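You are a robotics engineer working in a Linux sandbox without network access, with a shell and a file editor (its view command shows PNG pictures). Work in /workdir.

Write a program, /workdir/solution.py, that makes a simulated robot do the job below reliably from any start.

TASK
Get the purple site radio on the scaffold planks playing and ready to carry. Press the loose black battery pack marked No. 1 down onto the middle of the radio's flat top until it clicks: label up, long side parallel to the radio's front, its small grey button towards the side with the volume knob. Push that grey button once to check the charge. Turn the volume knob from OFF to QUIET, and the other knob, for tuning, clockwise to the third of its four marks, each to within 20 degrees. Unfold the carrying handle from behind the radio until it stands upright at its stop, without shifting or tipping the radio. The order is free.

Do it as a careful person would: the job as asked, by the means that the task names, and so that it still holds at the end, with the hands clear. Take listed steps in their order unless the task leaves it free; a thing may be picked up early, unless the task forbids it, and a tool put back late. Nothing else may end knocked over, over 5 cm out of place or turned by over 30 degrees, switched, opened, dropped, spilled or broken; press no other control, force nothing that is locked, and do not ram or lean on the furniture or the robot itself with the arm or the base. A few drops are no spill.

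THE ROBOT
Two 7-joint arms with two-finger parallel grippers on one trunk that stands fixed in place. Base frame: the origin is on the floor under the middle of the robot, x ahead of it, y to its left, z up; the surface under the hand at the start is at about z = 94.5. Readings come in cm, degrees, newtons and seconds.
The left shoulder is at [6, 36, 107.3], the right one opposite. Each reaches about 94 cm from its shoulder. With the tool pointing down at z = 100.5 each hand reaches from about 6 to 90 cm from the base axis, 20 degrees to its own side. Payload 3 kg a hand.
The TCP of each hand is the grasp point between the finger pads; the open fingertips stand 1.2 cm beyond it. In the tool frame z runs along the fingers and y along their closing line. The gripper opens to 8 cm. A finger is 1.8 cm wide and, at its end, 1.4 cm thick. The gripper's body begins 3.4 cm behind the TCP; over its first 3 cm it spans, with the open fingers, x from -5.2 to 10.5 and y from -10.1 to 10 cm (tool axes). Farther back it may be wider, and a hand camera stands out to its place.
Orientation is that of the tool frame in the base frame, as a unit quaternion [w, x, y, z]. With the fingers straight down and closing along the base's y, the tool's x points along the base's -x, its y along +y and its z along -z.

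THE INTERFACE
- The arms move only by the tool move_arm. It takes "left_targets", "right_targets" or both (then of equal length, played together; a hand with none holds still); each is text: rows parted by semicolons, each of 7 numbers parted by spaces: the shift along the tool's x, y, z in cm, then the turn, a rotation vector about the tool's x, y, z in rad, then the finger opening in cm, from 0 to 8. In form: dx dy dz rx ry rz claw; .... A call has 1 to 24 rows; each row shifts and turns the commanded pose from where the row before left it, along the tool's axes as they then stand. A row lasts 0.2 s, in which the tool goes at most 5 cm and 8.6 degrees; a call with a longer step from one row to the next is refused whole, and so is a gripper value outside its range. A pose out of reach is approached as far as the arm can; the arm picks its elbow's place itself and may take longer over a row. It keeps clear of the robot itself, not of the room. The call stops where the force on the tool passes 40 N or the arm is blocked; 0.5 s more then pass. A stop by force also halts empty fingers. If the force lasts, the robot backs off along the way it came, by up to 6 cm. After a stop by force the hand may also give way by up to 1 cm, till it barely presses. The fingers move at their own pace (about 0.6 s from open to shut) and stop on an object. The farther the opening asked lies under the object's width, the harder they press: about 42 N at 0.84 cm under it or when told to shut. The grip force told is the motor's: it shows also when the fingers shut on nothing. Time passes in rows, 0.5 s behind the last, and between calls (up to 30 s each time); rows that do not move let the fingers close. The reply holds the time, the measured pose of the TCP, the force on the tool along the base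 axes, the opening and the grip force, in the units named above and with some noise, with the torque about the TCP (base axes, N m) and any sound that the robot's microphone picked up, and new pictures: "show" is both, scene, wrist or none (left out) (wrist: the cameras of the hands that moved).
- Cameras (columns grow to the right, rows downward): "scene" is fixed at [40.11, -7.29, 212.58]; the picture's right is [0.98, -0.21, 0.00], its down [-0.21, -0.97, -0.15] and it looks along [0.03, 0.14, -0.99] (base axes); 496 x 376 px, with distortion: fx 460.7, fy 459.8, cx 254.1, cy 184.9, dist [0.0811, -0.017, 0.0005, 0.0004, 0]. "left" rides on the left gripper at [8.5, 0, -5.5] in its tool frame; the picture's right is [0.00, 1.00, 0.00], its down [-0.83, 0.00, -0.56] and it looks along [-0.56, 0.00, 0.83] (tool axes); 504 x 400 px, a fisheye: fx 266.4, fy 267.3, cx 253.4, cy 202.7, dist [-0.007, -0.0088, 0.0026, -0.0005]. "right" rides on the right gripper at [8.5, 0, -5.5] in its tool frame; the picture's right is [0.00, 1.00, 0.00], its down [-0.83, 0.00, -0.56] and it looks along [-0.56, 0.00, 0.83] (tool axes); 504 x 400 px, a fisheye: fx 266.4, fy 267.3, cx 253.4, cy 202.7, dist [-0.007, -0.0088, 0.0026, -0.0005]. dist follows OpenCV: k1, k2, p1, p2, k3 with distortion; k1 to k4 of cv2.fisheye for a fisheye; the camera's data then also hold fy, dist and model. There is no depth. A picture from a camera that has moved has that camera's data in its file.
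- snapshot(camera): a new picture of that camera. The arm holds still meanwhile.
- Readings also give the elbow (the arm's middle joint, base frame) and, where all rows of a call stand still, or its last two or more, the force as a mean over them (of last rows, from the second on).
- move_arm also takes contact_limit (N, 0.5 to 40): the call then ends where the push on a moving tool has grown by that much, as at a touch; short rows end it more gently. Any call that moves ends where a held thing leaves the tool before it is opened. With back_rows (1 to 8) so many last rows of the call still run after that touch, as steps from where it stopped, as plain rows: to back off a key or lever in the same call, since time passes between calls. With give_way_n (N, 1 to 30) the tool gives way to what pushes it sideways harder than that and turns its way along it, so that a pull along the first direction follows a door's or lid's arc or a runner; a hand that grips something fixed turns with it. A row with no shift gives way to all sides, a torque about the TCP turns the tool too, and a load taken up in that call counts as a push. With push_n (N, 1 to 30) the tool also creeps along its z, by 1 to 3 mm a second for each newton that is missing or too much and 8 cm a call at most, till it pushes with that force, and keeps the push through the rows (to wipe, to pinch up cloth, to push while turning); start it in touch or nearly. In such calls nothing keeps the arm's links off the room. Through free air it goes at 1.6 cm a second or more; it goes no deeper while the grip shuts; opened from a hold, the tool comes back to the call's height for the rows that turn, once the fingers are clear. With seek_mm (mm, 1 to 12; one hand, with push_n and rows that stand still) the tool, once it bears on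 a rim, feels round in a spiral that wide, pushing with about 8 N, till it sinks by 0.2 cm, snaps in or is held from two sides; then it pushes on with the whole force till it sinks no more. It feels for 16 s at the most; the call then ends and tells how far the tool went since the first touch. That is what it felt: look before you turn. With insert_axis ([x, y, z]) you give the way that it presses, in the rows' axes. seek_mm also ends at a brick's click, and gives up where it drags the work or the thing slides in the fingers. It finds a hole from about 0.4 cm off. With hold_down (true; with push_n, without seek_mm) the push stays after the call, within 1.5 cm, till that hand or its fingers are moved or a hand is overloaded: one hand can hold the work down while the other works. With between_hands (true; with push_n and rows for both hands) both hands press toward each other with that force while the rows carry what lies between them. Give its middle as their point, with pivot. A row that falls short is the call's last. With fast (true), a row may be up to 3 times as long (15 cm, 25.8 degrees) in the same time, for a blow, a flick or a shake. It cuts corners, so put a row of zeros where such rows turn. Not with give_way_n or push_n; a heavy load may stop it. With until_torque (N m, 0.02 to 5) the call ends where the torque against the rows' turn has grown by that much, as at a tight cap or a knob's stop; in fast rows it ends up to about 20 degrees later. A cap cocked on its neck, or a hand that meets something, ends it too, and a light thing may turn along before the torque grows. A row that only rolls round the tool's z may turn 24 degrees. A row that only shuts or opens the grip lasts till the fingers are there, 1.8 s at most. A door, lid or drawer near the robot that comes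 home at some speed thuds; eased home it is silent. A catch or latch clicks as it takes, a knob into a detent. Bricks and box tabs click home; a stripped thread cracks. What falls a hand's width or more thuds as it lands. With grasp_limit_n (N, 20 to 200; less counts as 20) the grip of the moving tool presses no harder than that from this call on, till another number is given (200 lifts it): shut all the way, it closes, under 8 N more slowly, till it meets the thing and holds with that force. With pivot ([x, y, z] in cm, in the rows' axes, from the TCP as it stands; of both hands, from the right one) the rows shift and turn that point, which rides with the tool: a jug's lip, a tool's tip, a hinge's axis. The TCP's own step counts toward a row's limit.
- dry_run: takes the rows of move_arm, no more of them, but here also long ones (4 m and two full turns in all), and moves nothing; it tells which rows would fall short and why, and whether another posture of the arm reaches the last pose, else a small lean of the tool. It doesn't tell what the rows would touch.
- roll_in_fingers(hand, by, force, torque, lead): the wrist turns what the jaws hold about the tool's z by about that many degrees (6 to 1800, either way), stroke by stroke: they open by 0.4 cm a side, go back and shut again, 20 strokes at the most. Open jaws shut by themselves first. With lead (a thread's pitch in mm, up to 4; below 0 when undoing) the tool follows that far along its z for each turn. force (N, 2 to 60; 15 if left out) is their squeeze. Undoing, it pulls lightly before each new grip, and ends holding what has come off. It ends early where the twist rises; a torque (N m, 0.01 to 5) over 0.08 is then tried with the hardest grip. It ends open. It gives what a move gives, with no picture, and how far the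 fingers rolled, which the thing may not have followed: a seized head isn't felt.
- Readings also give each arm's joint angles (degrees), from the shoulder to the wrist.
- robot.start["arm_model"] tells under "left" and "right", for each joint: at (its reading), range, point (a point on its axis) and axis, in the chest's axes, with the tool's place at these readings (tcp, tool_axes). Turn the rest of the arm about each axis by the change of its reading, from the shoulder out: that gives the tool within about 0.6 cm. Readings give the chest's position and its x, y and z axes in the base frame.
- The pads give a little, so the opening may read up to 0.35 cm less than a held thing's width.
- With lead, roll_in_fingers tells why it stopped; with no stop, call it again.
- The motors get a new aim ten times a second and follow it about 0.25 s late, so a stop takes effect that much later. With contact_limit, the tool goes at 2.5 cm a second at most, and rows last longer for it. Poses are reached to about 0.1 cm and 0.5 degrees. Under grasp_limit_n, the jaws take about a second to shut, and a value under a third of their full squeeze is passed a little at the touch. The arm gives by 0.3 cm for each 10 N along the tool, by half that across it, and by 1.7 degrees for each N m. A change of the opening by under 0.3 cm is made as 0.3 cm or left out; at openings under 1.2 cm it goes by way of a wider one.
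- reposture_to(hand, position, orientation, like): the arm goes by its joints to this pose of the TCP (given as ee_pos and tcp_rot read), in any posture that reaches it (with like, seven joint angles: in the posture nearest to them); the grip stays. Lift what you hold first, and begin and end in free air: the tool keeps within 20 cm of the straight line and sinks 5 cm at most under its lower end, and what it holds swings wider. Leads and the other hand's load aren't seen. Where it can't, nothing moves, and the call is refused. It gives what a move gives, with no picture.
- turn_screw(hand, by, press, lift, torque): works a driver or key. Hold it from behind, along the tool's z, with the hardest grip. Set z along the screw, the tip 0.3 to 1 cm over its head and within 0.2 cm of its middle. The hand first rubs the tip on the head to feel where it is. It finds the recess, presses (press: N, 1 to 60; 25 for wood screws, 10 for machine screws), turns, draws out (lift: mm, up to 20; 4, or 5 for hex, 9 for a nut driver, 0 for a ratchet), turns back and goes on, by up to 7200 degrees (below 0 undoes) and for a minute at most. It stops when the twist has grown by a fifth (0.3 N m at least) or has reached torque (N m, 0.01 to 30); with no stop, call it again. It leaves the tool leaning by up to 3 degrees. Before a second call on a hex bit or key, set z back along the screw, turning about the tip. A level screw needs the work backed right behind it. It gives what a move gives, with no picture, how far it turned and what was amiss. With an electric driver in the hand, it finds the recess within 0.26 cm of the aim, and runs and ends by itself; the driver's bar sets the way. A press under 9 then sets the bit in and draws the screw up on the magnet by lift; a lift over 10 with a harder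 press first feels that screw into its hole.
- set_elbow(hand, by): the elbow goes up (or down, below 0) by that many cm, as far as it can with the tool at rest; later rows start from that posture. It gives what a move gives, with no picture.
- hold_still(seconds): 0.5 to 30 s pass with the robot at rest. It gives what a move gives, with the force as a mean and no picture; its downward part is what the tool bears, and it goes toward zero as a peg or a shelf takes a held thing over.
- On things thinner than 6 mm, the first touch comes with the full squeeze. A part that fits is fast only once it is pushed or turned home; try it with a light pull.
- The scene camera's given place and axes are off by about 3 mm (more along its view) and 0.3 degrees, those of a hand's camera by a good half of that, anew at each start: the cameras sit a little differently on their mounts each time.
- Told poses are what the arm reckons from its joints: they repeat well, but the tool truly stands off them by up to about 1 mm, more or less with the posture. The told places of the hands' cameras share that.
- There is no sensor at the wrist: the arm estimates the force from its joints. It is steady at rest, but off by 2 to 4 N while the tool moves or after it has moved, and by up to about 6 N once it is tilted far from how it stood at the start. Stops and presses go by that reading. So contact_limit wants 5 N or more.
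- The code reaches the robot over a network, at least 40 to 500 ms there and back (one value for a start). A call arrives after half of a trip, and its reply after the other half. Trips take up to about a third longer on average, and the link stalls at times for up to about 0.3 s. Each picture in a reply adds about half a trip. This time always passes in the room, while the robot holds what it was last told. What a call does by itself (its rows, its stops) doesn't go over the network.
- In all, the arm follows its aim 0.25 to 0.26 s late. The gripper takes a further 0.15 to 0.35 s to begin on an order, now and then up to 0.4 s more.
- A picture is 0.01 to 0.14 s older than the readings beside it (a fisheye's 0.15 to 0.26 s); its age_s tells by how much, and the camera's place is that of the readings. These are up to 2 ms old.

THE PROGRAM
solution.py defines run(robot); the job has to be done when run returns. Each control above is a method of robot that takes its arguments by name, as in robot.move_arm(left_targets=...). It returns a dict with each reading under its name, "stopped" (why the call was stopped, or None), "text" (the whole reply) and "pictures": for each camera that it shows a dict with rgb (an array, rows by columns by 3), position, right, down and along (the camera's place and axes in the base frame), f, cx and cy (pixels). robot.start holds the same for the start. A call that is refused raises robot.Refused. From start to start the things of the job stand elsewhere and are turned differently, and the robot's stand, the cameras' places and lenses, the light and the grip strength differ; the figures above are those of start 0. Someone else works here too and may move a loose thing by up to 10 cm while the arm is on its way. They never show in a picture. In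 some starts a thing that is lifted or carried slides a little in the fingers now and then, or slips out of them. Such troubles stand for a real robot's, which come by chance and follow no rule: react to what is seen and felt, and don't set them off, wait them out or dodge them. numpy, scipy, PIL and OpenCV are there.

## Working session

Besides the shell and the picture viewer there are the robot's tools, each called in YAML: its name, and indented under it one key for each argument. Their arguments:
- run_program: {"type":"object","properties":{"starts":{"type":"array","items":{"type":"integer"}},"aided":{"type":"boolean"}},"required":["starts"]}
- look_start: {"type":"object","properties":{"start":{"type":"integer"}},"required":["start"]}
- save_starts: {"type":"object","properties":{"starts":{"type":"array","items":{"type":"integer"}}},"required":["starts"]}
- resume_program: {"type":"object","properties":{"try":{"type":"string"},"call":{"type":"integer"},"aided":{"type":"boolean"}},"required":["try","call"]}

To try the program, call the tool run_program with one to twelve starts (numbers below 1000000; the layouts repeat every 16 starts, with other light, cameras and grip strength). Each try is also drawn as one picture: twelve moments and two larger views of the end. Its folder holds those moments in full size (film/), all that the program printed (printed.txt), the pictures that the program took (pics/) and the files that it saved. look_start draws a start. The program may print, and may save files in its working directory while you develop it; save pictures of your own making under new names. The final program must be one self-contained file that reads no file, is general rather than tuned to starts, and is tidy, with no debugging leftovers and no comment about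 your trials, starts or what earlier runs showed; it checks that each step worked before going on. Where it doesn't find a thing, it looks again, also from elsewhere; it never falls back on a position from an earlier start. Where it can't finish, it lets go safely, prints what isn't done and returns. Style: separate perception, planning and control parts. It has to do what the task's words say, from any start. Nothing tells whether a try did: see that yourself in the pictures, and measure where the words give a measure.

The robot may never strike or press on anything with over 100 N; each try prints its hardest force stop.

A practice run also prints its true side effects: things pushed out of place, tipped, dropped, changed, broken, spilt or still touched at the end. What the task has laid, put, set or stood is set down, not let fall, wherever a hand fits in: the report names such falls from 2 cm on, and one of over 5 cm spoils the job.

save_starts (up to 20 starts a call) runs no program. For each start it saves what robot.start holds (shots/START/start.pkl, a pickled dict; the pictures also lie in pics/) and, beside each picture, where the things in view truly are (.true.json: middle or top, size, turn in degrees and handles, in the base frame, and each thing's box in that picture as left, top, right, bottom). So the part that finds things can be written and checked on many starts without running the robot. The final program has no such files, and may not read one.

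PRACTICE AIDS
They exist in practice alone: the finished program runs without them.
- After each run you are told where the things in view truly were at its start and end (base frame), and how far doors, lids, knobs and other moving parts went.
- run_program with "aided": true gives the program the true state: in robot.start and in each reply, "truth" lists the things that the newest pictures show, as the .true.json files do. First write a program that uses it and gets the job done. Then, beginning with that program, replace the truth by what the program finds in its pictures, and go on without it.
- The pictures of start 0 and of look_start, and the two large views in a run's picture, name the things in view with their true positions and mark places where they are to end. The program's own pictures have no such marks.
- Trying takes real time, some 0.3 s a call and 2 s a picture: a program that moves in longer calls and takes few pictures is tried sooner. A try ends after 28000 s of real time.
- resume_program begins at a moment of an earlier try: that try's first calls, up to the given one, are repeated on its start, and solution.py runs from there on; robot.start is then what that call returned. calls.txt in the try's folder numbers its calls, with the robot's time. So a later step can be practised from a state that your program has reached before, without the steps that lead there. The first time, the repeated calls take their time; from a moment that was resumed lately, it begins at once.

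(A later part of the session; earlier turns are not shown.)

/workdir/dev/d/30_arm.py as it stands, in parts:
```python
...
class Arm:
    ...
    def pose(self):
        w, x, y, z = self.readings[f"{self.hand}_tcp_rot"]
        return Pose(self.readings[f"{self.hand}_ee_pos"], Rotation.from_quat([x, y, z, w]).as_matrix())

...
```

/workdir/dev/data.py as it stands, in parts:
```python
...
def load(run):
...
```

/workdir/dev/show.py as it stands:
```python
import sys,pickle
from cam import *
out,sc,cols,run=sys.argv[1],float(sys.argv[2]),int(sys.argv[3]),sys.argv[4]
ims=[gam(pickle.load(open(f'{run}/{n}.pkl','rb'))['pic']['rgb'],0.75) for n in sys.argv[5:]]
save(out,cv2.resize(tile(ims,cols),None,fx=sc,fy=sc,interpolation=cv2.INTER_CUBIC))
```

run_program:
  starts: [200,201,202,203,204,205,206,207]
  aided: true

```text
start 200: the program ran to its end; ended at 389 s after 204 calls; force stops 0; side effects: none; picture: runs/025_start200/film.png
truly, at the start (base frame, cm): site radio middle [46.9, -3.8, 108.3], turned -88.0 degrees; battery gauge button middle [46.0, -28.0, 100.7], slid to -0.0 (shut 0.0, open 0.3); radio volume knob middle [38.6, 0.9, 108.0], turned to 0.0 degrees (shut 0.0, open 180.0); radio tuning knob middle [39.0, -9.0, 108.0], turned to 0.0 degrees (shut 0.0, open 210.0); radio carrying handle middle [66.5, -3.1, 118.8], turned to -0.0 degrees (shut 0.0, open 90.0)
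truly, at the end (base frame, cm): site radio middle [46.7, -3.8, 108.3], turned -88.0 degrees; battery gauge button middle [45.2, -1.8, 126.9], slid to -0.0 (shut 0.0, open 0.3); radio volume knob middle [38.4, 0.9, 107.8], turned to 0.0 degrees (shut 0.0, open 180.0); radio tuning knob middle [38.7, -9.1, 107.8], turned to 0.0 degrees (shut 0.0, open 210.0); radio carrying handle middle [53.7, -3.5, 131.1], turned to 89.9 degrees (shut 0.0, open 90.0); battery pack middle [37.3, 46.6, 98.1], turned -155.0 degrees
truly, parts that move: battery gauge button slides from 0 (shut) to 3 (open) mm: -0 at the start, -0 to 2 on the way, -0 at the end; radio volume knob turns from 0 (shut) to 180 (open) degrees: 0 at the start, 0 to 0 on the way, 0 at the end; radio tuning knob turns from 0 (shut) to 210 (open) degrees: 0 at the start, 0 to 0 on the way, 0 at the end; radio carrying handle turns from 0 (shut) to 90 (open) degrees: -0 at the start, -0 to 89.9 on the way, 89.9 at the end; laser pendulum switch turns from 0 (shut) to 60 (open) degrees: -0 at the start, -0 to -0 on the way, -0 at the end; screw gun bit turns from 0 (shut) to 360 (open) degrees: -0.2 at the start, -0.2 to -0 on the way, -0.2 at the end; screw gun trigger slides from 0 (shut) to 8 (open) mm: -0 at the start, -0 to -0 on the way, -0 at the end; bit case lid turns from 0 (shut) to 120 (open) degrees: -0 at the start, -0 to -0 on the way, -0 at the end
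Not done: the radio is not set and playing: the fingers met something on their way round the knob

start 201: the program ran to its end; ended at 331 s after 190 calls; force stops 0; side effects: none; picture: runs/025_start201/film.png
truly, at the start (base frame, cm): site radio middle [52.7, 11.0, 108.3], turned -90.0 degrees; battery gauge button middle [51.0, -13.0, 100.7], slid to -0.0 (shut 0.0, open 0.3); radio volume knob middle [44.6, 16.0, 108.0], turned to 0.0 degrees (shut 0.0, open 180.0); radio tuning knob middle [44.6, 6.0, 108.0], turned to 0.0 degrees (shut 0.0, open 210.0); radio carrying handle middle [72.3, 11.0, 118.8], turned to -0.0 degrees (shut 0.0, open 90.0)
truly, at the end (base frame, cm): site radio middle [52.5, 11.0, 108.3], turned -90.0 degrees; battery gauge button middle [51.0, 13.0, 126.9], slid to -0.0 (shut 0.0, open 0.3); radio volume knob middle [44.3, 16.0, 107.8], turned to 90.0 degrees (shut 0.0, open 180.0); radio tuning knob middle [44.3, 6.0, 107.8], turned to 140.0 degrees (shut 0.0, open 210.0); radio carrying handle middle [59.4, 11.0, 131.1], turned to 90.0 degrees (shut 0.0, open 90.0); screw gun bit middle [33.2, 37.8, 98.2], turned to -0.1 degrees (shut 0.0, open 360.0); battery pack middle [51.1, 11.0, 123.6], turned -90.0 degrees
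truly, parts that move: battery gauge button slides from 0 (shut) to 3 (open) mm: -0 at the start, -0 to 1.9 on the way, -0 at the end; radio volume knob turns from 0 (shut) to 180 (open) degrees: 0 at the start, 0 to 90.1 on the way, 90 at the end; radio tuning knob turns from 0 (shut) to 210 (open) degrees: 0 at the start, 0 to 140 on the way, 140 at the end; radio carrying handle turns from 0 (shut) to 90 (open) degrees: -0 at the start, -0 to 90 on the way, 90 at the end; screw gun bit turns from 0 (shut) to 360 (open) degrees: -0.2 at the start, -0.2 to -0 on the way, -0.1 at the end; laser pendulum switch turns from 0 (shut) to 60 (open) degrees: -0 at the start, -0 to -0 on the way, -0 at the end; bit case lid turns from 0 (shut) to 120 (open) degrees: -0 at the start, -0 to -0 on the way, -0 at the end

start 202: the program ran to its end; ended at 403 s after 232 calls; force stops 1, the hardest at 40 N; side effects: none; picture: runs/025_start202/film.png
truly, at the start (base frame, cm): site radio middle [51.6, 17.1, 108.3], turned -92.0 degrees; battery gauge button middle [46.0, -3.0, 100.7], slid to -0.0 (shut 0.0, open 0.3); radio volume knob middle [43.6, 22.4, 108.0], turned to 0.0 degrees (shut 0.0, open 180.0); radio tuning knob middle [43.3, 12.4, 108.0], turned to 0.0 degrees (shut 0.0, open 210.0); radio carrying handle middle [71.2, 16.6, 118.8], turned to -0.0 degrees (shut 0.0, open 90.0)
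truly, at the end (base frame, cm): site radio middle [51.3, 17.2, 108.3], turned -91.0 degrees; battery gauge button middle [49.9, 19.2, 126.9], slid to -0.0 (shut 0.0, open 0.3); radio volume knob middle [43.2, 22.4, 107.8], turned to 90.1 degrees (shut 0.0, open 180.0); radio tuning knob middle [43.0, 12.4, 107.8], turned to 140.2 degrees (shut 0.0, open 210.0); radio carrying handle middle [58.2, 17.0, 131.1], turned to 90.0 degrees (shut 0.0, open 90.0); battery pack middle [49.9, 17.2, 123.6], turned -92.0 degrees; screw gun bit middle [28.2, 47.8, 98.2], turned to -0.2 degrees (shut 0.0, open 360.0); steel straightedge middle [26.8, -50.0, 96.2], turned 0.0 degrees
truly, parts that move: battery gauge button slides from 0 (shut) to 3 (open) mm: -0 at the start, -0 to 2.2 on the way, -0 at the end; radio volume knob turns from 0 (shut) to 180 (open) degrees: 0 at the start, 0 to 90.3 on the way, 90.1 at the end; radio tuning knob turns from 0 (shut) to 210 (open) degrees: 0 at the start, 0 to 140.3 on the way, 140.2 at the end; radio carrying handle turns from 0 (shut) to 90 (open) degrees: -0 at the start, -0 to 90 on the way, 90 at the end; screw gun bit turns from 0 (shut) to 360 (open) degrees: -0.2 at the start, -0.2 to -0.2 on the way, -0.2 at the end; laser pendulum switch turns from 0 (shut) to 60 (open) degrees: -0 at the start, -0 to -0 on the way, -0 at the end; screw gun trigger slides from 0 (shut) to 8 (open) mm: -0 at the start, -0 to -0 on the way, -0 at the end; bit case lid turns from 0 (shut) to 120 (open) degrees: -0 at the start, -0 to -0 on the way, -0 at the end

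start 203: the program ran to its end; ended at 330 s after 201 calls; force stops 1, the hardest at 45 N; side effects: none; picture: runs/025_start203/film.png
truly, at the start (base frame, cm): site radio middle [56.6, 12.5, 108.3], turned -90.0 degrees; battery gauge button middle [46.0, -18.0, 100.7], slid to -0.0 (shut 0.0, open 0.3); radio volume knob middle [48.5, 17.5, 108.0], turned to 0.0 degrees (shut 0.0, open 180.0); radio tuning knob middle [48.5, 7.5, 108.0], turned to 0.0 degrees (shut 0.0, open 210.0); radio carrying handle middle [76.2, 12.5, 118.8], turned to -0.0 degrees (shut 0.0, open 90.0)
truly, at the end (base frame, cm): site radio middle [56.4, 12.5, 108.3], turned -90.0 degrees; battery gauge button middle [55.0, 14.5, 126.9], slid to -0.0 (shut 0.0, open 0.3); radio volume knob middle [48.3, 17.5, 107.8], turned to 90.0 degrees (shut 0.0, open 180.0); radio tuning knob middle [48.3, 7.5, 107.8], turned to 140.2 degrees (shut 0.0, open 210.0); radio carrying handle middle [63.4, 12.5, 131.1], turned to 90.0 degrees (shut 0.0, open 90.0); screw gun bit middle [28.2, 32.8, 98.2], turned to -0.2 degrees (shut 0.0, open 360.0); screw gun trigger middle [39.4, 43.6, 98.1], slid to -0.0 (shut 0.0, open 0.8)
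truly, parts that move: battery gauge button slides from 0 (shut) to 3 (open) mm: -0 at the start, -0 to 2.1 on the way, -0 at the end; radio volume knob turns from 0 (shut) to 180 (open) degrees: 0 at the start, 0 to 90 on the way, 90 at the end; radio tuning knob turns from 0 (shut) to 210 (open) degrees: 0 at the start, 0 to 140.2 on the way, 140.2 at the end; radio carrying handle turns from 0 (shut) to 90 (open) degrees: -0 at the start, -0 to 90 on the way, 90 at the end; screw gun bit turns from 0 (shut) to 360 (open) degrees: -0.2 at the start, -0.2 to -0.2 on the way, -0.2 at the end; screw gun trigger slides from 0 (shut) to 8 (open) mm: -0 at the start, -0 to -0 on the way, -0 at the end; laser pendulum switch turns from 0 (shut) to 60 (open) degrees: -0 at the start, -0 to -0 on the way, -0 at the end; screw gun direction switch turns from 0 (shut) to 60 (open) degrees: 0 at the start, 0 to 0 on the way, 0 at the end

start 204: the program ran to its end; ended at 351 s after 177 calls; force stops 0; side effects: none; picture: runs/025_start204/film.png
truly, at the start (base frame, cm): site radio middle [53.0, 11.0, 108.3], turned -90.0 degrees; battery gauge button middle [46.0, -13.0, 100.7], slid to -0.0 (shut 0.0, open 0.3); radio volume knob middle [44.9, 16.0, 108.0], turned to 0.0 degrees (shut 0.0, open 180.0); radio tuning knob middle [44.9, 6.0, 108.0], turned to 0.0 degrees (shut 0.0, open 210.0); radio carrying handle middle [72.6, 11.0, 118.8], turned to -0.0 degrees (shut 0.0, open 90.0)
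truly, at the end (base frame, cm): site radio middle [52.8, 11.0, 108.3], turned -90.0 degrees; battery gauge button middle [51.3, 13.0, 126.9], slid to -0.0 (shut 0.0, open 0.3); radio volume knob middle [44.6, 16.0, 107.8], turned to 90.0 degrees (shut 0.0, open 180.0); radio tuning knob middle [44.6, 6.0, 107.8], turned to 140.3 degrees (shut 0.0, open 210.0); radio carrying handle middle [59.7, 11.0, 131.1], turned to 90.0 degrees (shut 0.0, open 90.0); screw gun bit middle [28.2, 37.8, 98.2], turned to -0.2 degrees (shut 0.0, open 360.0); battery pack middle [51.4, 11.0, 123.6], turned -90.0 degrees
truly, parts that move: battery gauge button slides from 0 (shut) to 3 (open) mm: -0 at the start, -0 to 2.6 on the way, -0 at the end; radio volume knob turns from 0 (shut) to 180 (open) degrees: 0 at the start, 0 to 90.1 on the way, 90 at the end; radio tuning knob turns from 0 (shut) to 210 (open) degrees: 0 at the start, 0 to 140.3 on the way, 140.3 at the end; radio carrying handle turns from 0 (shut) to 90 (open) degrees: -0 at the start, -0 to 90 on the way, 90 at the end; screw gun bit turns from 0 (shut) to 360 (open) degrees: -0.2 at the start, -0.2 to -0.2 on the way, -0.2 at the end; laser pendulum switch turns from 0 (shut) to 60 (open) degrees: -0 at the start, -0 to -0 on the way, -0 at the end; screw gun trigger slides from 0 (shut) to 8 (open) mm: -0 at the start, -0 to -0 on the way, -0 at the end; bit case lid turns from 0 (shut) to 120 (open) degrees: -0 at the start, -0 to -0 on the way, -0 at the end

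start 205: the program ran to its end; ended at 637 s after 367 calls; force stops 0; side effects: none; picture: runs/025_start205/film.png
truly, at the start (base frame, cm): site radio middle [61.6, 15.5, 108.3], turned -90.0 degrees; battery gauge button middle [51.0, -3.0, 100.7], slid to -0.0 (shut 0.0, open 0.3); radio volume knob middle [53.5, 20.5, 108.0], turned to 0.0 degrees (shut 0.0, open 180.0); radio tuning knob middle [53.5, 10.5, 108.0], turned to 0.0 degrees (shut 0.0, open 210.0); radio carrying handle middle [81.2, 15.5, 118.8], turned to -0.0 degrees (shut 0.0, open 90.0)
truly, at the end (base frame, cm): site radio middle [61.3, 15.5, 108.3], turned -90.0 degrees; battery gauge button middle [51.2, -9.9, 100.7], slid to -0.0 (shut 0.0, open 0.3); radio volume knob middle [53.1, 20.4, 107.8], turned to 90.1 degrees (shut 0.0, open 180.0); radio tuning knob middle [53.2, 10.4, 107.8], turned to 140.3 degrees (shut 0.0, open 210.0); radio carrying handle middle [68.3, 15.5, 131.1], turned to 90.0 degrees (shut 0.0, open 90.0); screw gun bit middle [33.2, 47.8, 98.2], turned to -0.2 degrees (shut 0.0, open 360.0)
truly, parts that move: battery gauge button slides from 0 (shut) to 3 (open) mm: -0 at the start, -0 to -0 on the way, -0 at the end; radio volume knob turns from 0 (shut) to 180 (open) degrees: 0 at the start, 0 to 90.4 on the way, 90.1 at the end; radio tuning knob turns from 0 (shut) to 210 (open) degrees: 0 at the start, 0 to 140.3 on the way, 140.3 at the end; radio carrying handle turns from 0 (shut) to 90 (open) degrees: -0 at the start, -0 to 90 on the way, 90 at the end; screw gun bit turns from 0 (shut) to 360 (open) degrees: -0.2 at the start, -0.2 to -0.2 on the way, -0.2 at the end; laser pendulum switch turns from 0 (shut)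 to 60 (open) degrees: -0 at the start, -0 to -0 on the way, -0 at the end; screw gun trigger slides from 0 (shut) to 8 (open) mm: -0 at the start, -0 to -0 on the way, -0 at the end; bit case lid turns from 0 (shut) to 120 (open) degrees: -0 at the start, -0 to -0 on the way, -0 at the end
Not done: the battery pack is not fitted: the pack is no longer where it was seen
Not done: the charge is not checked: the pack is not seen on its seat
Not done: the radio is not set and playing: the radio's display stays dark

start 206: the program ran to its end; ended at 322 s after 168 calls; force stops 0; side effects: none; picture: runs/025_start206/film.png
truly, at the start (base frame, cm): site radio middle [56.6, 9.0, 108.3], turned -90.0 degrees; battery gauge button middle [46.0, -18.0, 100.7], slid to -0.0 (shut 0.0, open 0.3); radio volume knob middle [48.5, 14.0, 108.0], turned to 0.0 degrees (shut 0.0, open 180.0); radio tuning knob middle [48.5, 4.0, 108.0], turned to 0.0 degrees (shut 0.0, open 210.0); radio carrying handle middle [76.2, 9.0, 118.8], turned to -0.0 degrees (shut 0.0, open 90.0)
truly, at the end (base frame, cm): site radio middle [56.4, 9.0, 108.3], turned -90.0 degrees; battery gauge button middle [55.0, 11.0, 126.9], slid to -0.0 (shut 0.0, open 0.3); radio volume knob middle [48.3, 14.0, 107.8], turned to 90.0 degrees (shut 0.0, open 180.0); radio tuning knob middle [48.3, 4.0, 107.8], turned to 139.9 degrees (shut 0.0, open 210.0); radio carrying handle middle [63.4, 9.0, 131.1], turned to 90.0 degrees (shut 0.0, open 90.0); screw gun bit middle [28.2, 32.8, 98.2], turned to -0.2 degrees (shut 0.0, open 360.0); screw gun trigger middle [39.4, 43.6, 98.1], slid to -0.0 (shut 0.0, open 0.8)
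truly, parts that move: battery gauge button slides from 0 (shut) to 3 (open) mm: -0 at the start, -0 to 2.6 on the way, -0 at the end; radio volume knob turns from 0 (shut) to 180 (open) degrees: 0 at the start, 0 to 90 on the way, 90 at the end; radio tuning knob turns from 0 (shut) to 210 (open) degrees: 0 at the start, 0 to 139.9 on the way, 139.9 at the end; radio carrying handle turns from 0 (shut) to 90 (open) degrees: -0 at the start, -0 to 90 on the way, 90 at the end; screw gun bit turns from 0 (shut) to 360 (open) degrees: -0.2 at the start, -0.2 to -0.2 on the way, -0.2 at the end; screw gun trigger slides from 0 (shut) to 8 (open) mm: -0 at the start, -0 to -0 on the way, -0 at the end; laser pendulum switch turns from 0 (shut) to 60 (open) degrees: -0 at the start, -0 to -0 on the way, -0 at the end; bit case lid turns from 0 (shut) to 120 (open) degrees: -0 at the start, -0 to -0 on the way, -0 at the end

start 207: the program ran to its end; ended at 290 s after 167 calls; force stops 0; side effects: none; picture: runs/025_start207/film.png
truly, at the start (base frame, cm): site radio middle [56.6, 9.0, 108.3], turned -90.0 degrees; battery gauge button middle [46.0, -18.0, 100.7], slid to -0.0 (shut 0.0, open 0.3); radio volume knob middle [48.5, 14.0, 108.0], turned to 0.0 degrees (shut 0.0, open 180.0); radio tuning knob middle [48.5, 4.0, 108.0], turned to 0.0 degrees (shut 0.0, open 210.0); radio carrying handle middle [76.2, 9.0, 118.8], turned to -0.0 degrees (shut 0.0, open 90.0)
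truly, at the end (base frame, cm): site radio middle [56.3, 9.0, 108.3], turned -90.0 degrees; battery gauge button middle [54.9, 11.0, 126.9], slid to -0.0 (shut 0.0, open 0.3); radio volume knob middle [48.2, 14.0, 107.8], turned to 90.0 degrees (shut 0.0, open 180.0); radio tuning knob middle [48.2, 4.0, 107.8], turned to 140.1 degrees (shut 0.0, open 210.0); radio carrying handle middle [63.3, 9.0, 131.1], turned to 90.0 degrees (shut 0.0, open 90.0); screw gun bit middle [28.2, 32.8, 98.2], turned to -0.2 degrees (shut 0.0, open 360.0); screw gun trigger middle [39.4, 43.6, 98.1], slid to -0.0 (shut 0.0, open 0.8)
truly, parts that move: battery gauge button slides from 0 (shut) to 3 (open) mm: -0 at the start, -0 to 2.6 on the way, -0 at the end; radio volume knob turns from 0 (shut) to 180 (open) degrees: 0 at the start, 0 to 90 on the way, 90 at the end; radio tuning knob turns from 0 (shut) to 210 (open) degrees: 0 at the start, 0 to 140.4 on the way, 140.1 at the end; radio carrying handle turns from 0 (shut) to 90 (open) degrees: -0 at the start, -0 to 90 on the way, 90 at the end; screw gun bit turns from 0 (shut) to 360 (open) degrees: -0.2 at the start, -0.2 to -0.2 on the way, -0.2 at the end; screw gun trigger slides from 0 (shut) to 8 (open) mm: -0 at the start, -0 to -0 on the way, -0 at the end; laser pendulum switch turns from 0 (shut) to 60 (open) degrees: -0 at the start, -0 to -0 on the way, -0 at the end; bit case lid turns from 0 (shut) to 120 (open) degrees: -0 at the start, -0 to -0 on the way, -0 at the end
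```

```bash
cd /workdir; cat > dev/l.sh <<'E'
cat /workdir/runs/$1/log.txt | sed -E "s/ gaug:-?0.0\///; s/ volu:0.0\/ tuni:0.0\///; s/ carr:-?0.0\///; s/site:\[[^]]*\][-0-9.]*\/[0-9]*//; s/'hardest press[^']*'//; s/; the commanded pose[^[]*//" | cut -c1-${2:-230}
E
sh dev/l.sh 025_start200 | grep -n -B14 -A3 "TROUBLE" | head -70
```

```text
129-    locate <[ 48.07  -3.67 120.77] 2.1>
130-#109 l 14  > 192.8 [23.96, 41.94, 139.93] F [-0.2, -0.1, 0.7] w 8.0 q [15, -52, -11, 109, -10, 122, 3]  
131-#110 l 1 reposture_to > 194.3 [23.96, 41.99, 140.03] F [0.0, -2.2, 0.0] w 8.0 q [39, -56, -16, 107, -17, 127, 20]  
132-#111 l 13  > 199.7 [27.04, 31.01, 137.12] F [0.5, -1.4, -0.5] w 3.0 q [77, -59, -20, 112, -20, 124, -35]  
133-#112 l 13  > 202.9 [30.19, 20.02, 134.22] F [-0.1, -1.2, 0.4] w 3.0 q [116, -62, -31, 111, -32, 123, -98]  
134-#113 l 12  > 206.1 [32.6, -4.28, 127.78] F [-4.2, 0.3, 2.7] w 3.0 q [113, -27, -27, 138, -100, 96, -67]  
135-#114 l 7  > 208.1 [32.7, -4.19, 108.17] F [-2.3, 0.4, 3.2] w 3.0 q [115, -6, -33, 146, -97, 89, -39]  
136-#116 snap 20 left see_front  batt:[45.8, -3.8, 123.6]-88.0/0
137-    follow <[ 48.06  -3.76 120.76] 2.1>
138-    pointer_angle -88.96
139-#117 l 12  > 212.5 [33.94, 0.77, 108.11] F [-2.6, 0.9, 2.6] w 3.0 q [114, -17, -36, 155, -102, 91, 49]  
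140-#118 l 1  > 213.3 [35.37, 0.79, 108.14] F [-5.2, 1.0, 7.8] w 3.0 q [112, -16, -37, 154, -104, 90, 49]  
141-#119 l 7 {'contact_limit': 8} > 214.5 [35.54, 0.78, 108.08] F [-3.4, 1.0, 3.9] w 3.0 q [112, -16, -37, 154, -104, 89, 49] stopped in row 3 (left hand): CONTACT much as was as 
142-#120 l 2  > 215.5 [33.53, 0.67, 108.17] F [-2.4, 0.1, 2.7] w 3.0 q [113, -16, -34, 154, -101, 91, 49]  
143:TROUBLE the fingers met something on their way round the knob
144-#121 l 24  > 221.0 [29.9, 20.08, 134.14] F [-0.8, -3.1, -0.6] w 3.0 q [112, -61, -30, 112, -31, 121, -100]  
145-#122 l 13  > 224.2 [26.95, 30.89, 137.19] F [-1.0, -0.1, 0.0] w 3.0 q [74, -58, -19, 112, -20, 123, -37]  
146-#123 l 13  > 227.4 [23.91, 41.89, 140.09] F [-0.2, -1.3, 0.5] w 3.0 q [36, -55, -15, 107, -16, 126, 18]  
--
156-    locate <[ 48.05  -3.67 120.73] 2.2>
157-#132 l 14  > 243.1 [24.0, 41.99, 140.06] F [0.8, -1.2, 0.7] w 8.0 q [12, -51, -10, 108, -9, 122, 1]  
158-#133 l 1 reposture_to > 244.7 [23.97, 42.04, 140.01] F [0.0, -1.8, 0.9] w 8.0 q [39, -56, -16, 107, -17, 127, 20]  
159-#134 l 13  > 249.9 [27.09, 30.92, 137.16] F [1.0, -1.6, -0.6] w 3.0 q [77, -59, -20, 112, -20, 123, -35]  
160-#135 l 13  > 253.2 [30.14, 19.97, 134.26] F [-0.1, -1.6, -0.2] w 3.0 q [116, -62, -30, 111, -32, 123, -98]  
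161-#136 l 12  > 256.2 [32.6, -4.26, 127.72] F [-3.8, 0.1, 2.4] w 3.0 q [114, -27, -27, 138, -100, 96, -67]  
162-#137 l 7  > 258.2 [32.51, -4.15, 108.05] F [-3.0, 0.1, 2.8] w 3.0 q [114, -6, -32, 146, -97, 89, -39]  
163-#139 snap 24 left see_front  batt:[45.8, -3.8, 123.6]-88.0/0
164-    follow <[ 48.05  -3.74 120.72] 2.1>
165-    pointer_angle -90.19
166-#140 l 12  > 262.6 [33.97, 0.68, 108.11] F [-2.8, -0.8, 4.7] w 3.0 q [114, -16, -36, 155, -102, 91, 50]  
167-#141 l 1  > 263.6 [35.28, 0.77, 108.12] F [-4.3, 0.4, 7.8] w 3.0 q [112, -16, -37, 154, -104, 89, 50]  
168-#142 l 7 {'contact_limit': 8} > 264.7 [35.42, 0.83, 108.19] F [-2.7, 1.7, 8.3] w 3.0 q [112, -16, -36, 154, -104, 90, 50] stopped in row 2 (left hand): CONTACT much as was as 
169-#143 l 3  > 265.9 [33.72, 0.78, 108.27] F [1.9, -0.2, 11.8] w 3.0 q [113, -16, -34, 155, -102, 92, 51]  
170:TROUBLE the fingers met something on their way round the knob
171-#144 l 24  > 271.3 [29.55, 19.85, 134.01] F [-0.9, -1.5, 0.2] w 3.0 q [112, -61, -30, 113, -30, 121, -100]  
172-#145 l 13  > 274.6 [26.71, 30.87, 137.14] F [-0.7, -1.5, -1.0] w 3.0 q [74, -58, -19, 113, -20, 123, -37]  
173-#146 l 13  > 277.8 [23.8, 41.87, 140.01] F [-1.5, -2.4, 0.3] w 3.0 q [36, -56, -15, 108, -16, 126, 18]  
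--
184-#155 l 14  > 293.2 [23.88, 42.0, 139.76] F [-0.5, -1.9, -0.9] w 8.0 q [11, -52, -10, 109, -8, 122, 1]  
185-#156 l 1 reposture_to > 294.8 [24.04, 42.01, 140.01] F [-1.2, -1.9, -0.5] w 8.0 q [39, -56, -16, 108, -17, 127, 20]  
186-#157 l 13  > 300.0 [26.99, 30.95, 137.1] F [-1.5, -0.5, 0.1] w 3.0 q [77, -59, -20, 112, -20, 123, -35]  
187-#158 l 13  > 303.3 [29.87, 19.99, 134.26] F [-1.1, -0.5, -0.6] w 3.0 q [116, -62, -30, 112, -32, 123, -98]  
188-#159 l 12  > 306.4 [32.51, -4.32, 127.73] F [-4.3, 0.3, 2.2] w 3.0 q [114, -27, -27, 138, -101, 96, -67]  
189-#160 l 7  > 308.4 [32.65, -4.15, 108.11] F [-2.6, 0.6, 2.5] w 3.0 q [113, -6, -31, 146, -97, 89, -39]  
190-#162 snap 28 left see_front  batt:[45.8, -3.8, 123.6]-88.0/0
191-    follow <[ 48.04  -3.74 120.74] 2.1>
192-    pointer_angle -89.12
193-#163 l 12  > 312.8 [33.98, 0.76, 108.16] F [-3.4, -0.1, 7.0] w 3.0 q [113, -16, -35, 155, -102, 91, 49]  
194-#164 l 1  > 313.7 [35.33, 0.71, 108.16] F [-5.9, 0.2, 9.1] w 3.0 q [112, -16, -36, 154, -104, 89, 49]  
195-#165 l 1  > 314.5 [35.33, 0.81, 108.13] F [-5.8, 0.2, 9.7] w 3.0 q [112, -16, -36, 154, -104, 89, 49]  
196-#166 l 7 {'contact_limit': 8} > 315.8 [35.55, 0.8, 108.08] F [-3.3, 0.9, 3.5] w 3.0 q [111, -16, -36, 154, -104, 89, 49] stopped in row 3 (left hand): CONTACT much as was as 
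197-#167 l 3  > 317.0 [33.55, 0.72, 108.19] F [-2.6, -0.1, 2.3] w 3.0 q [112, -17, -33, 155, -101, 91, 49]  
198:TROUBLE the fingers met something on their way round the knob
199-#168 l 24  > 322.4 [29.94, 19.9, 134.2] F [-0.2, -0.7, 0.2] w 3.0 q [112, -60, -30, 112, -30, 120, -101]  
200-#169 l 13  > 325.7 [26.88, 30.96, 137.05] F [-1.0, -3.2, 0.4] w 3.0 q [73, -58, -19, 113, -20, 122, -38]  
201-#170 l 13  > 328.9 [23.95, 42.03, 140.0] F [-0.6, -1.2, -0.1] w 3.0 q [35, -56, -15, 108, -16, 126, 17]  
```

```bash
cd /workdir; sh dev/l.sh 025_start205 | sed -n '14,75p'; for s in 202 203; do sh dev/l.sh 025_start$s 260| grep -B6 -A4 -E "passed|exceed|40 N|force on" ; done
```

```text
#12 l 13  > 20.4 [23.88, 41.95, 140.1] F [1.4, -0.2, -2.0] w 8.01 q [18, -52, -11, 108, -11, 123, 5]  
#13 l 1 reposture_to > 21.7 [23.99, 42.04, 140.05] F [1.0, 1.3, 0.5] w 8.01 q [39, -56, -16, 107, -17, 127, 20]  
#15 snap 3 scene search_pictures 
    spot_pack 0.87 <[ 53.    -3.15 100.3 ] 0.0>
    spot_pack 0.44 <[ 59.53  24.85 126.51] 10.0>
#16 r 14  > 26.7 [52.99, -3.1, 134.24] F [0.8, -0.7, 1.1] w 8.01 q [58, 11, -28, 65, 5, 105, -58]  
#18 snap 4 right see_pack  batt:[53.0, -3.0, 97.4]0.0/0
    spot_pack 0.87 <[ 53.    -3.05 100.3 ] 0.0>
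    locate <[ 53.    -3.1  100.32] 0.0>
#19 r 14  > 31.4 [53.0, -3.1, 134.31] F [0.8, -0.7, 0.2] w 8.01 q [65, 12, -37, 64, 8, 106, 31]  
#21 snap 5 right see_pack  batt:[53.0, -3.0, 97.4]0.0/0
    spot_pack 0.84 <[ 53.    -3.   100.32] 0.0>
    locate <[ 52.97  -3.01 100.33] -0.1>
#22 r 14  > 36.0 [53.02, -2.12, 134.14] F [1.5, -0.2, 0.0] w 8.01 q [63, -2, -34, 86, 20, 83, -61]  
#23 r 14  > 39.4 [52.97, -2.18, 107.89] F [0.8, -0.3, 0.7] w 8.01 q [61, -1, -29, 122, 28, 48, -76]  
#24 r 3  > 40.6 [52.93, -2.15, 108.01] F [0.6, 0.0, 0.1] w 8.01 q [61, -1, -29, 122, 28, 48, -76]  
#26 snap 6 right see_pack  batt:[53.0, -3.0, 97.4]0.0/0
    spot_pack 0.85 <[ 52.86  -2.93 100.33] -2.0>
    locate <[ 52.88  -2.93 100.29] 0.1>
#27 r 19 {'contact_limit': 6} > 46.3 [52.91, -2.13, 102.54] F [0.5, -1.0, -0.2] w 7.0 q [60, 4, -28, 126, 35, 43, -82]  
#28 r 12 {'contact_limit': 6} > 48.9 [52.96, -2.09, 101.81] F [0.4, -1.7, 0.3] w 7.0 q [60, 4, -28, 126, 36, 42, -83] stopped in row 10 (right hand): CONTACT much as was  
#29 r 4 {'push_n': 11} > 50.2 [53.07, -2.02, 101.79] F [1.4, -5.0, 9.2] w 6.96 q [60, 4, -28, 126, 36, 42, -83]  
#30 r 10 {'push_n': 11} > 52.8 [53.03, -5.67, 101.79] F [2.1, 0.4, 16.7] w 7.0 q [57, 1, -29, 129, 35, 42, -86]  
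#31 r 5  > 54.3 [52.9, -5.6, 106.91] F [1.2, -1.4, -1.9] w 7.0 q [56, -3, -28, 127, 28, 47, -79]  
#32 r 1  > 55.6 [52.88, -5.96, 107.77] F [0.8, -0.6, -1.0] w 8.01 q [56, -4, -28, 126, 27, 48, -78]  
#33 r 3  > 56.8 [52.87, -5.97, 107.92] F [0.9, -1.4, -0.7] w 8.01 q [56, -4, -28, 126, 26, 49, -78]  
#35 snap 7 right see_pack  batt:[53.1, -6.2, 97.4]0.0/0
    spot_pack 0.85 <[ 53.02  -6.15 100.29] -2.0>
    locate <[ 52.97  -6.2  100.28] 0.1>
#36 r 19 {'contact_limit': 6} > 62.4 [53.06, -5.01, 102.52] F [1.7, -1.0, 1.2] w 7.0 q [56, 1, -27, 128, 34, 43, -84]  
#37 r 12 {'contact_limit': 6} > 64.9 [53.03, -5.02, 101.82] F [1.3, -0.5, 1.3] w 7.0 q [56, 2, -27, 128, 35, 42, -85] stopped in row 10 (right hand): CONTACT much as was  
#38 r 4 {'push_n': 11} > 66.2 [53.12, -4.94, 101.78] F [-0.6, -5.4, 10.5] w 7.0 q [56, 2, -27, 128, 35, 42, -85]  
#39 r 10 {'push_n': 11} > 68.8 [53.16, -8.24, 101.79] F [3.9, 10.0, 17.6] w 6.96 q [54, 0, -28, 131, 34, 43, -88]  
#40 r 5  > 70.3 [52.99, -8.55, 106.87] F [0.4, 0.3, -1.6] w 7.0 q [52, -6, -27, 129, 27, 48, -81]  
#41 r 20  > 74.9 [52.97, -10.15, 134.25] F [0.0, -0.1, 0.4] w 7.0 q [41, -6, -9, 88, -6, 89, 32]  
#42 r 14  > 78.3 [52.78, -10.24, 107.61] F [0.1, -0.8, -0.2] w 8.01 q [43, -7, -13, 128, -8, 51, 35]  
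#43 r 3  > 79.4 [52.89, -10.24, 107.62] F [-0.2, -1.0, -0.2] w 8.01 q [43, -7, -13, 128, -8, 51, 35]  
#45 snap 8 right see_pack  batt:[53.2, -9.2, 97.4]1.0/0
    spot_pack 0.75 <[ 61.28 -22.05 100.28] -94.0>
    locate <[ 61.53 -22.51 100.22] -96.1>
#46 r 18  > 84.8 [61.42, -22.57, 134.15] F [-1.8, -0.9, -0.3] w 8.01 q [31, 6, -23, 73, 12, 99, -74]  
#47 r 14  > 88.2 [61.5, -22.63, 107.53] F [1.6, -0.1, 1.6] w 8.01 q [30, 2, -20, 116, 12, 59, -79]  
#48 r 3  > 89.4 [61.57, -22.46, 107.57] F [1.2, -0.2, 0.8] w 8.01 q [30, 3, -20, 115, 12, 60, -79]  
#50 snap 9 right see_pack  batt:[53.2, -9.2, 97.4]1.0/0
    spot_pack 0.36 <[ 55.28 -21.43 100.22] -162.0>
TROUBLE the pack is no longer where it was seen
#51 r 3  > 91.8 [61.56, -23.02, 110.55] F [1.1, 0.5, 0.1] w 8.01 q [30, 1, -20, 113, 11, 64, -79]  
#52 r 18  > 96.1 [23.78, -41.83, 139.93] F [-0.3, 0.5, -0.5] w 8.01 q [7, -51, -8, 109, -7, 122, -2]  
#53 r 1 reposture_to > 97.8 [23.99, -42.02, 139.95] F [0.1, 0.5, 0.5] w 8.01 q [39, -56, -16, 108, -17, 127, 20]  
#55 snap 10 scene search_pictures 
    spot_radio <[ 63.   14.8 120.7] 0.0>
#56 l 13  > 102.3 [64.38, 14.7, 134.06] F [-0.9, -1.9, -0.1] w 8.01 q [38, 22, -29, 51, 11, 107, 15]  
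#58 snap 11 left survey_radio 
    spot_radio <[ 62.98  15.2  120.7 ] 3.0>
    locate <[ 62.75  15.38 120.74] 0.2>
#59 l 13  > 106.6 [62.87, 15.29, 134.31] F [-0.9, 1.5, 0.7] w 8.01 q [31, 19, -17, 52, 6, 109, -70]  
#61 snap 12 left survey_radio 
    spot_radio <[ 63.38  15.2  120.7 ] 0.0>
    locate <[ 62.78  15.37 120.72] 0.1>
#62 l 13  > 111.0 [23.91, 42.07, 140.08] F [-0.3, 1.4, -1.0] w 8.01 q [18, -52, -11, 108, -11, 123, 4]  
#63 l 1 reposture_to > 112.3 [23.97, 42.01, 140.01] F [0.4, 0.0, 0.3] w 8.01 q [39, -56, -16, 108, -17, 127, 20]  
#65 snap 13 scene search_pictures 
#35 snap 7 right see_pack  batt:[48.0, -6.2, 97.4]0.0/0
    spot_pack 0.83 <[ 47.93  -6.06 100.27] -2.0>
    locate <[ 47.92  -6.2  100.28] 0.6>
#36 r 19 {'contact_limit': 6} > 62.6 [47.94, -5.21, 102.56] F [-0.6, 0.8, 2.1] w 6.99 q [64, -8, -31, 138, 28, 37, -76]  
#37 r 12 {'contact_limit': 6} > 65.3 [47.93, -5.24, 101.77] F [-0.1, 0.9, 3.7] w 6.99 q [64, -7, -31, 138, 28, 36, -77] stopped in row 10 (right hand): CONTACT much as was  
#38 r 4 {'push_n': 11} > 66.6 [47.99, -5.17, 101.75] F [-2.0, -3.6, 10.8] w 7.01 q [64, -7, -31, 138, 29, 37, -77]  
#39 r 7 {'push_n': 11} > 67.7 [47.96, -5.25, 101.76] F [-1.3, 2.0, 1.8] w 7.01 q [64, -7, -31, 138, 29, 36, -77] stopped in row 3 (right hand): the force on the tool passed its limit at 40 N (t 
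#40 r 5  > 69.2 [47.93, -5.24, 107.75] F [0.2, 1.4, -1.2] w 6.99 q [62, -12, -29, 135, 21, 43, -69]  
#41 r 19  > 73.6 [47.92, -9.03, 134.2] F [-1.0, 1.5, -0.2] w 6.99 q [45, -13, -8, 95, -8, 90, 36]  
#42 r 14  > 77.0 [47.85, -9.08, 107.64] F [-1.0, 0.3, 0.9] w 8.0 q [44, -13, -10, 134, -10, 51, 40]  
#43 r 3  > 78.2 [47.81, -8.93, 107.57] F [-1.2, 0.8, 0.2] w 8.0 q [44, -13, -10, 134, -10, 50, 40]  
    follow <[ 57.92  12.47 120.74] -0.1>
#53 l 2  > 83.0 [56.03, 7.4, 128.83] F [0.9, 0.8, -1.2] w 8.0 q [42, 6, -14, 80, 2, 95, 29]  
#54 l 14 {'contact_limit': 8} > 86.3 [56.01, 7.43, 124.72] F [1.5, 1.2, 0.5] w 8.0 q [42, 4, -13, 88, 1, 89, 30]  
#55 l 1 {'grasp_limit_n': 200} > 88.0 [56.0, 7.43, 124.74] F [-0.4, 1.2, 4.2] w 7.2 q [43, 4, -13, 88, 0, 89, 30]  
#56 l 20  > 92.6 [55.56, 12.47, 127.05] F [-1.0, 0.6, -1.9] w 7.36 q [38, -1, -12, 91, 0, 90, -64]  
#57 l 3  > 93.7 [55.44, 12.49, 127.05] F [-2.1, 2.0, 26.2] w 7.36 q [38, -2, -12, 91, 0, 89, -64]  ['heard: snap']
#58 l 3  > 94.8 [55.49, 12.54, 127.06] F [-1.1, 0.9, -0.9] w 7.33 q [37, -2, -12, 92, 0, 89, -64] stopped in row 3 (left hand): the force on the tool passed its limit at 45 N (th 
TROUBLE the left hand did not get where it was sent (stopped in row 3 (left hand): the force on the tool passed its limit at 45 N (the readings are from after the stop)
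#59 l 19 {'contact_limit': 6} > 96.2 [55.49, 12.54, 127.06] F [-2.5, 0.3, -7.2] w 7.33 q [37, -2, -12, 92, 0, 89, -64] stopped in row 4 (left hand): CONTACT much as was as 
#60 l 4 {'push_n': 12} > 97.5 [55.45, 12.54, 127.05] F [-1.8, -0.3, 6.2] w 7.33 q [37, -2, -12, 92, -1, 88, -64]  
#61 l 3  > 98.7 [55.44, 12.56, 127.05] F [-1.8, -0.4, 6.3] w 7.33 q [37, -2, -12, 92, -1, 88, -64]  
#62 l 1  > 99.4 [55.48, 12.56, 127.06] F [-2.1, 0.0, 2.5] w 7.33 q [37, -2, -12, 92, 0, 89, -64]  
```

```bash
cd /workdir; ls runs/025_start200/film; python - <<'E'
import pickle
s=pickle.load(open('/workdir/shots/8/start.pkl','rb'))
for h in ('left','right'):
    m=s['arm_model'][h]; print(h,m['range']); print(m['point'])
E
sh dev/l.sh 025_start205 | grep -A2 -E "snap.*right see_pack" | sed -n '20,70p' | cut -c1-120; cd dev; python show.py /tmp/a.png 1.0 3 ../runs/025_start205 07_seepack_right 08_seepack_right 09_seepack_right
```

```text
00_0s.png
01_22s.png
02_44s.png
03_73s.png
04_99s.png
05_122s.png
06_157s.png
07_189s.png
08_229s.png
09_279s.png
10_330s.png
11_389s.png
left [[-164.0, 164.0], [-99.0, 99.0], [-164.0, 164.0], [6.0, 174.0], [-164.0, 164.0], [-33.0, 179.0], [-209.0, 119.0]]
[[6.0, 36.0, 0.0], [6.0, 36.0, 0.0], [1.89, 38.21, 31.25], [7.77, 32.55, 32.43], [26.7, 12.98, 60.73], [26.7, 12.98, 60.73], [32.92, 6.75, 50.04]]
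right [[-164.0, 164.0], [-99.0, 99.0], [-164.0, 164.0], [6.0, 174.0], [-164.0, 164.0], [-33.0, 179.0], [-209.0, 119.0]]
[[6.0, -36.0, 0.0], [6.0, -36.0, 0.0], [-4.69, -41.26, 29.27], [1.68, -37.03, 32.36], [21.13, -23.02, 63.47], [21.13, -23.02, 63.47], [28.36, -18.0, 52.77]]
--
#50 snap 9 right see_pack  batt:[53.2, -9.2, 97.4]1.0/0
    spot_pack 0.36 <[ 55.28 -21.43 100.22] -162.0>
TROUBLE the pack is no longer where it was seen
--
#68 snap 14 right see_pack  batt:[53.2, -9.2, 97.4]1.0/0
    spot_pack 0.87 <[ 53.15  -9.2  100.3 ] 0.0>
    locate <[ 53.16  -9.23 100.32] 1.1>
--
#71 snap 15 right see_pack  batt:[53.2, -9.2, 97.4]1.0/0
    spot_pack 0.84 <[ 53.26  -9.23 100.32] 2.0>
    locate <[ 53.17  -9.21 100.33] 1.1>
--
#76 snap 16 right see_pack  batt:[53.2, -9.2, 97.4]1.0/0
    spot_pack 0.85 <[ 53.03  -9.11 100.33] -2.0>
    locate <[ 53.04  -9.18 100.3 ] 0.8>
--
#86 snap 17 right see_pack  batt:[53.2, -9.5, 97.4]2.0/0
    spot_pack 0.75 <[ 61.44 -21.54 100.3 ] -94.0>
    locate <[ 61.62 -21.9  100.25] -96.2>
--
#91 snap 18 right see_pack  batt:[53.2, -9.5, 97.4]2.0/0
    spot_pack 0.37 <[ 55.35 -21.16 100.25] -164.0>
TROUBLE the pack is no longer where it was seen
--
#109 snap 23 right see_pack  batt:[53.2, -9.5, 97.4]2.0/0
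    spot_pack 0.88 <[ 53.25  -9.5  100.3 ] 2.0>
    locate <[ 53.17  -9.5  100.32] 1.2>
--
#112 snap 24 right see_pack  batt:[53.2, -9.5, 97.4]2.0/0
    spot_pack 0.85 <[ 53.27  -9.5  100.32] 2.0>
    locate <[ 53.18  -9.53 100.35] 1.4>
--
#117 snap 25 right see_pack  batt:[53.2, -9.5, 97.4]2.0/0
    spot_pack 0.84 <[ 53.03  -9.53 100.35] 0.0>
    locate <[ 53.06  -9.54 100.31] 1.6>
--
#127 snap 26 right see_pack  batt:[53.2, -9.8, 97.4]2.0/0
    spot_pack 0.74 <[ 61.58 -20.82 100.31] -96.0>
    locate <[ 61.73 -21.1  100.24] -96.3>
--
#132 snap 27 right see_pack  batt:[53.2, -9.8, 97.4]2.0/0
    spot_pack 0.41 <[ 60.08 -14.61 100.24] 88.0>
TROUBLE the pack is no longer where it was seen
--
#150 snap 32 right see_pack  batt:[53.2, -9.8, 97.4]2.0/0
    spot_pack 0.88 <[ 53.25  -9.75 100.3 ] 0.0>
    locate <[ 53.15  -9.83 100.33] 1.6>
--
#153 snap 33 right see_pack  batt:[53.2, -9.8, 97.4]2.0/0
    spot_pack 0.84 <[ 53.25  -9.93 100.33] 2.0>
```

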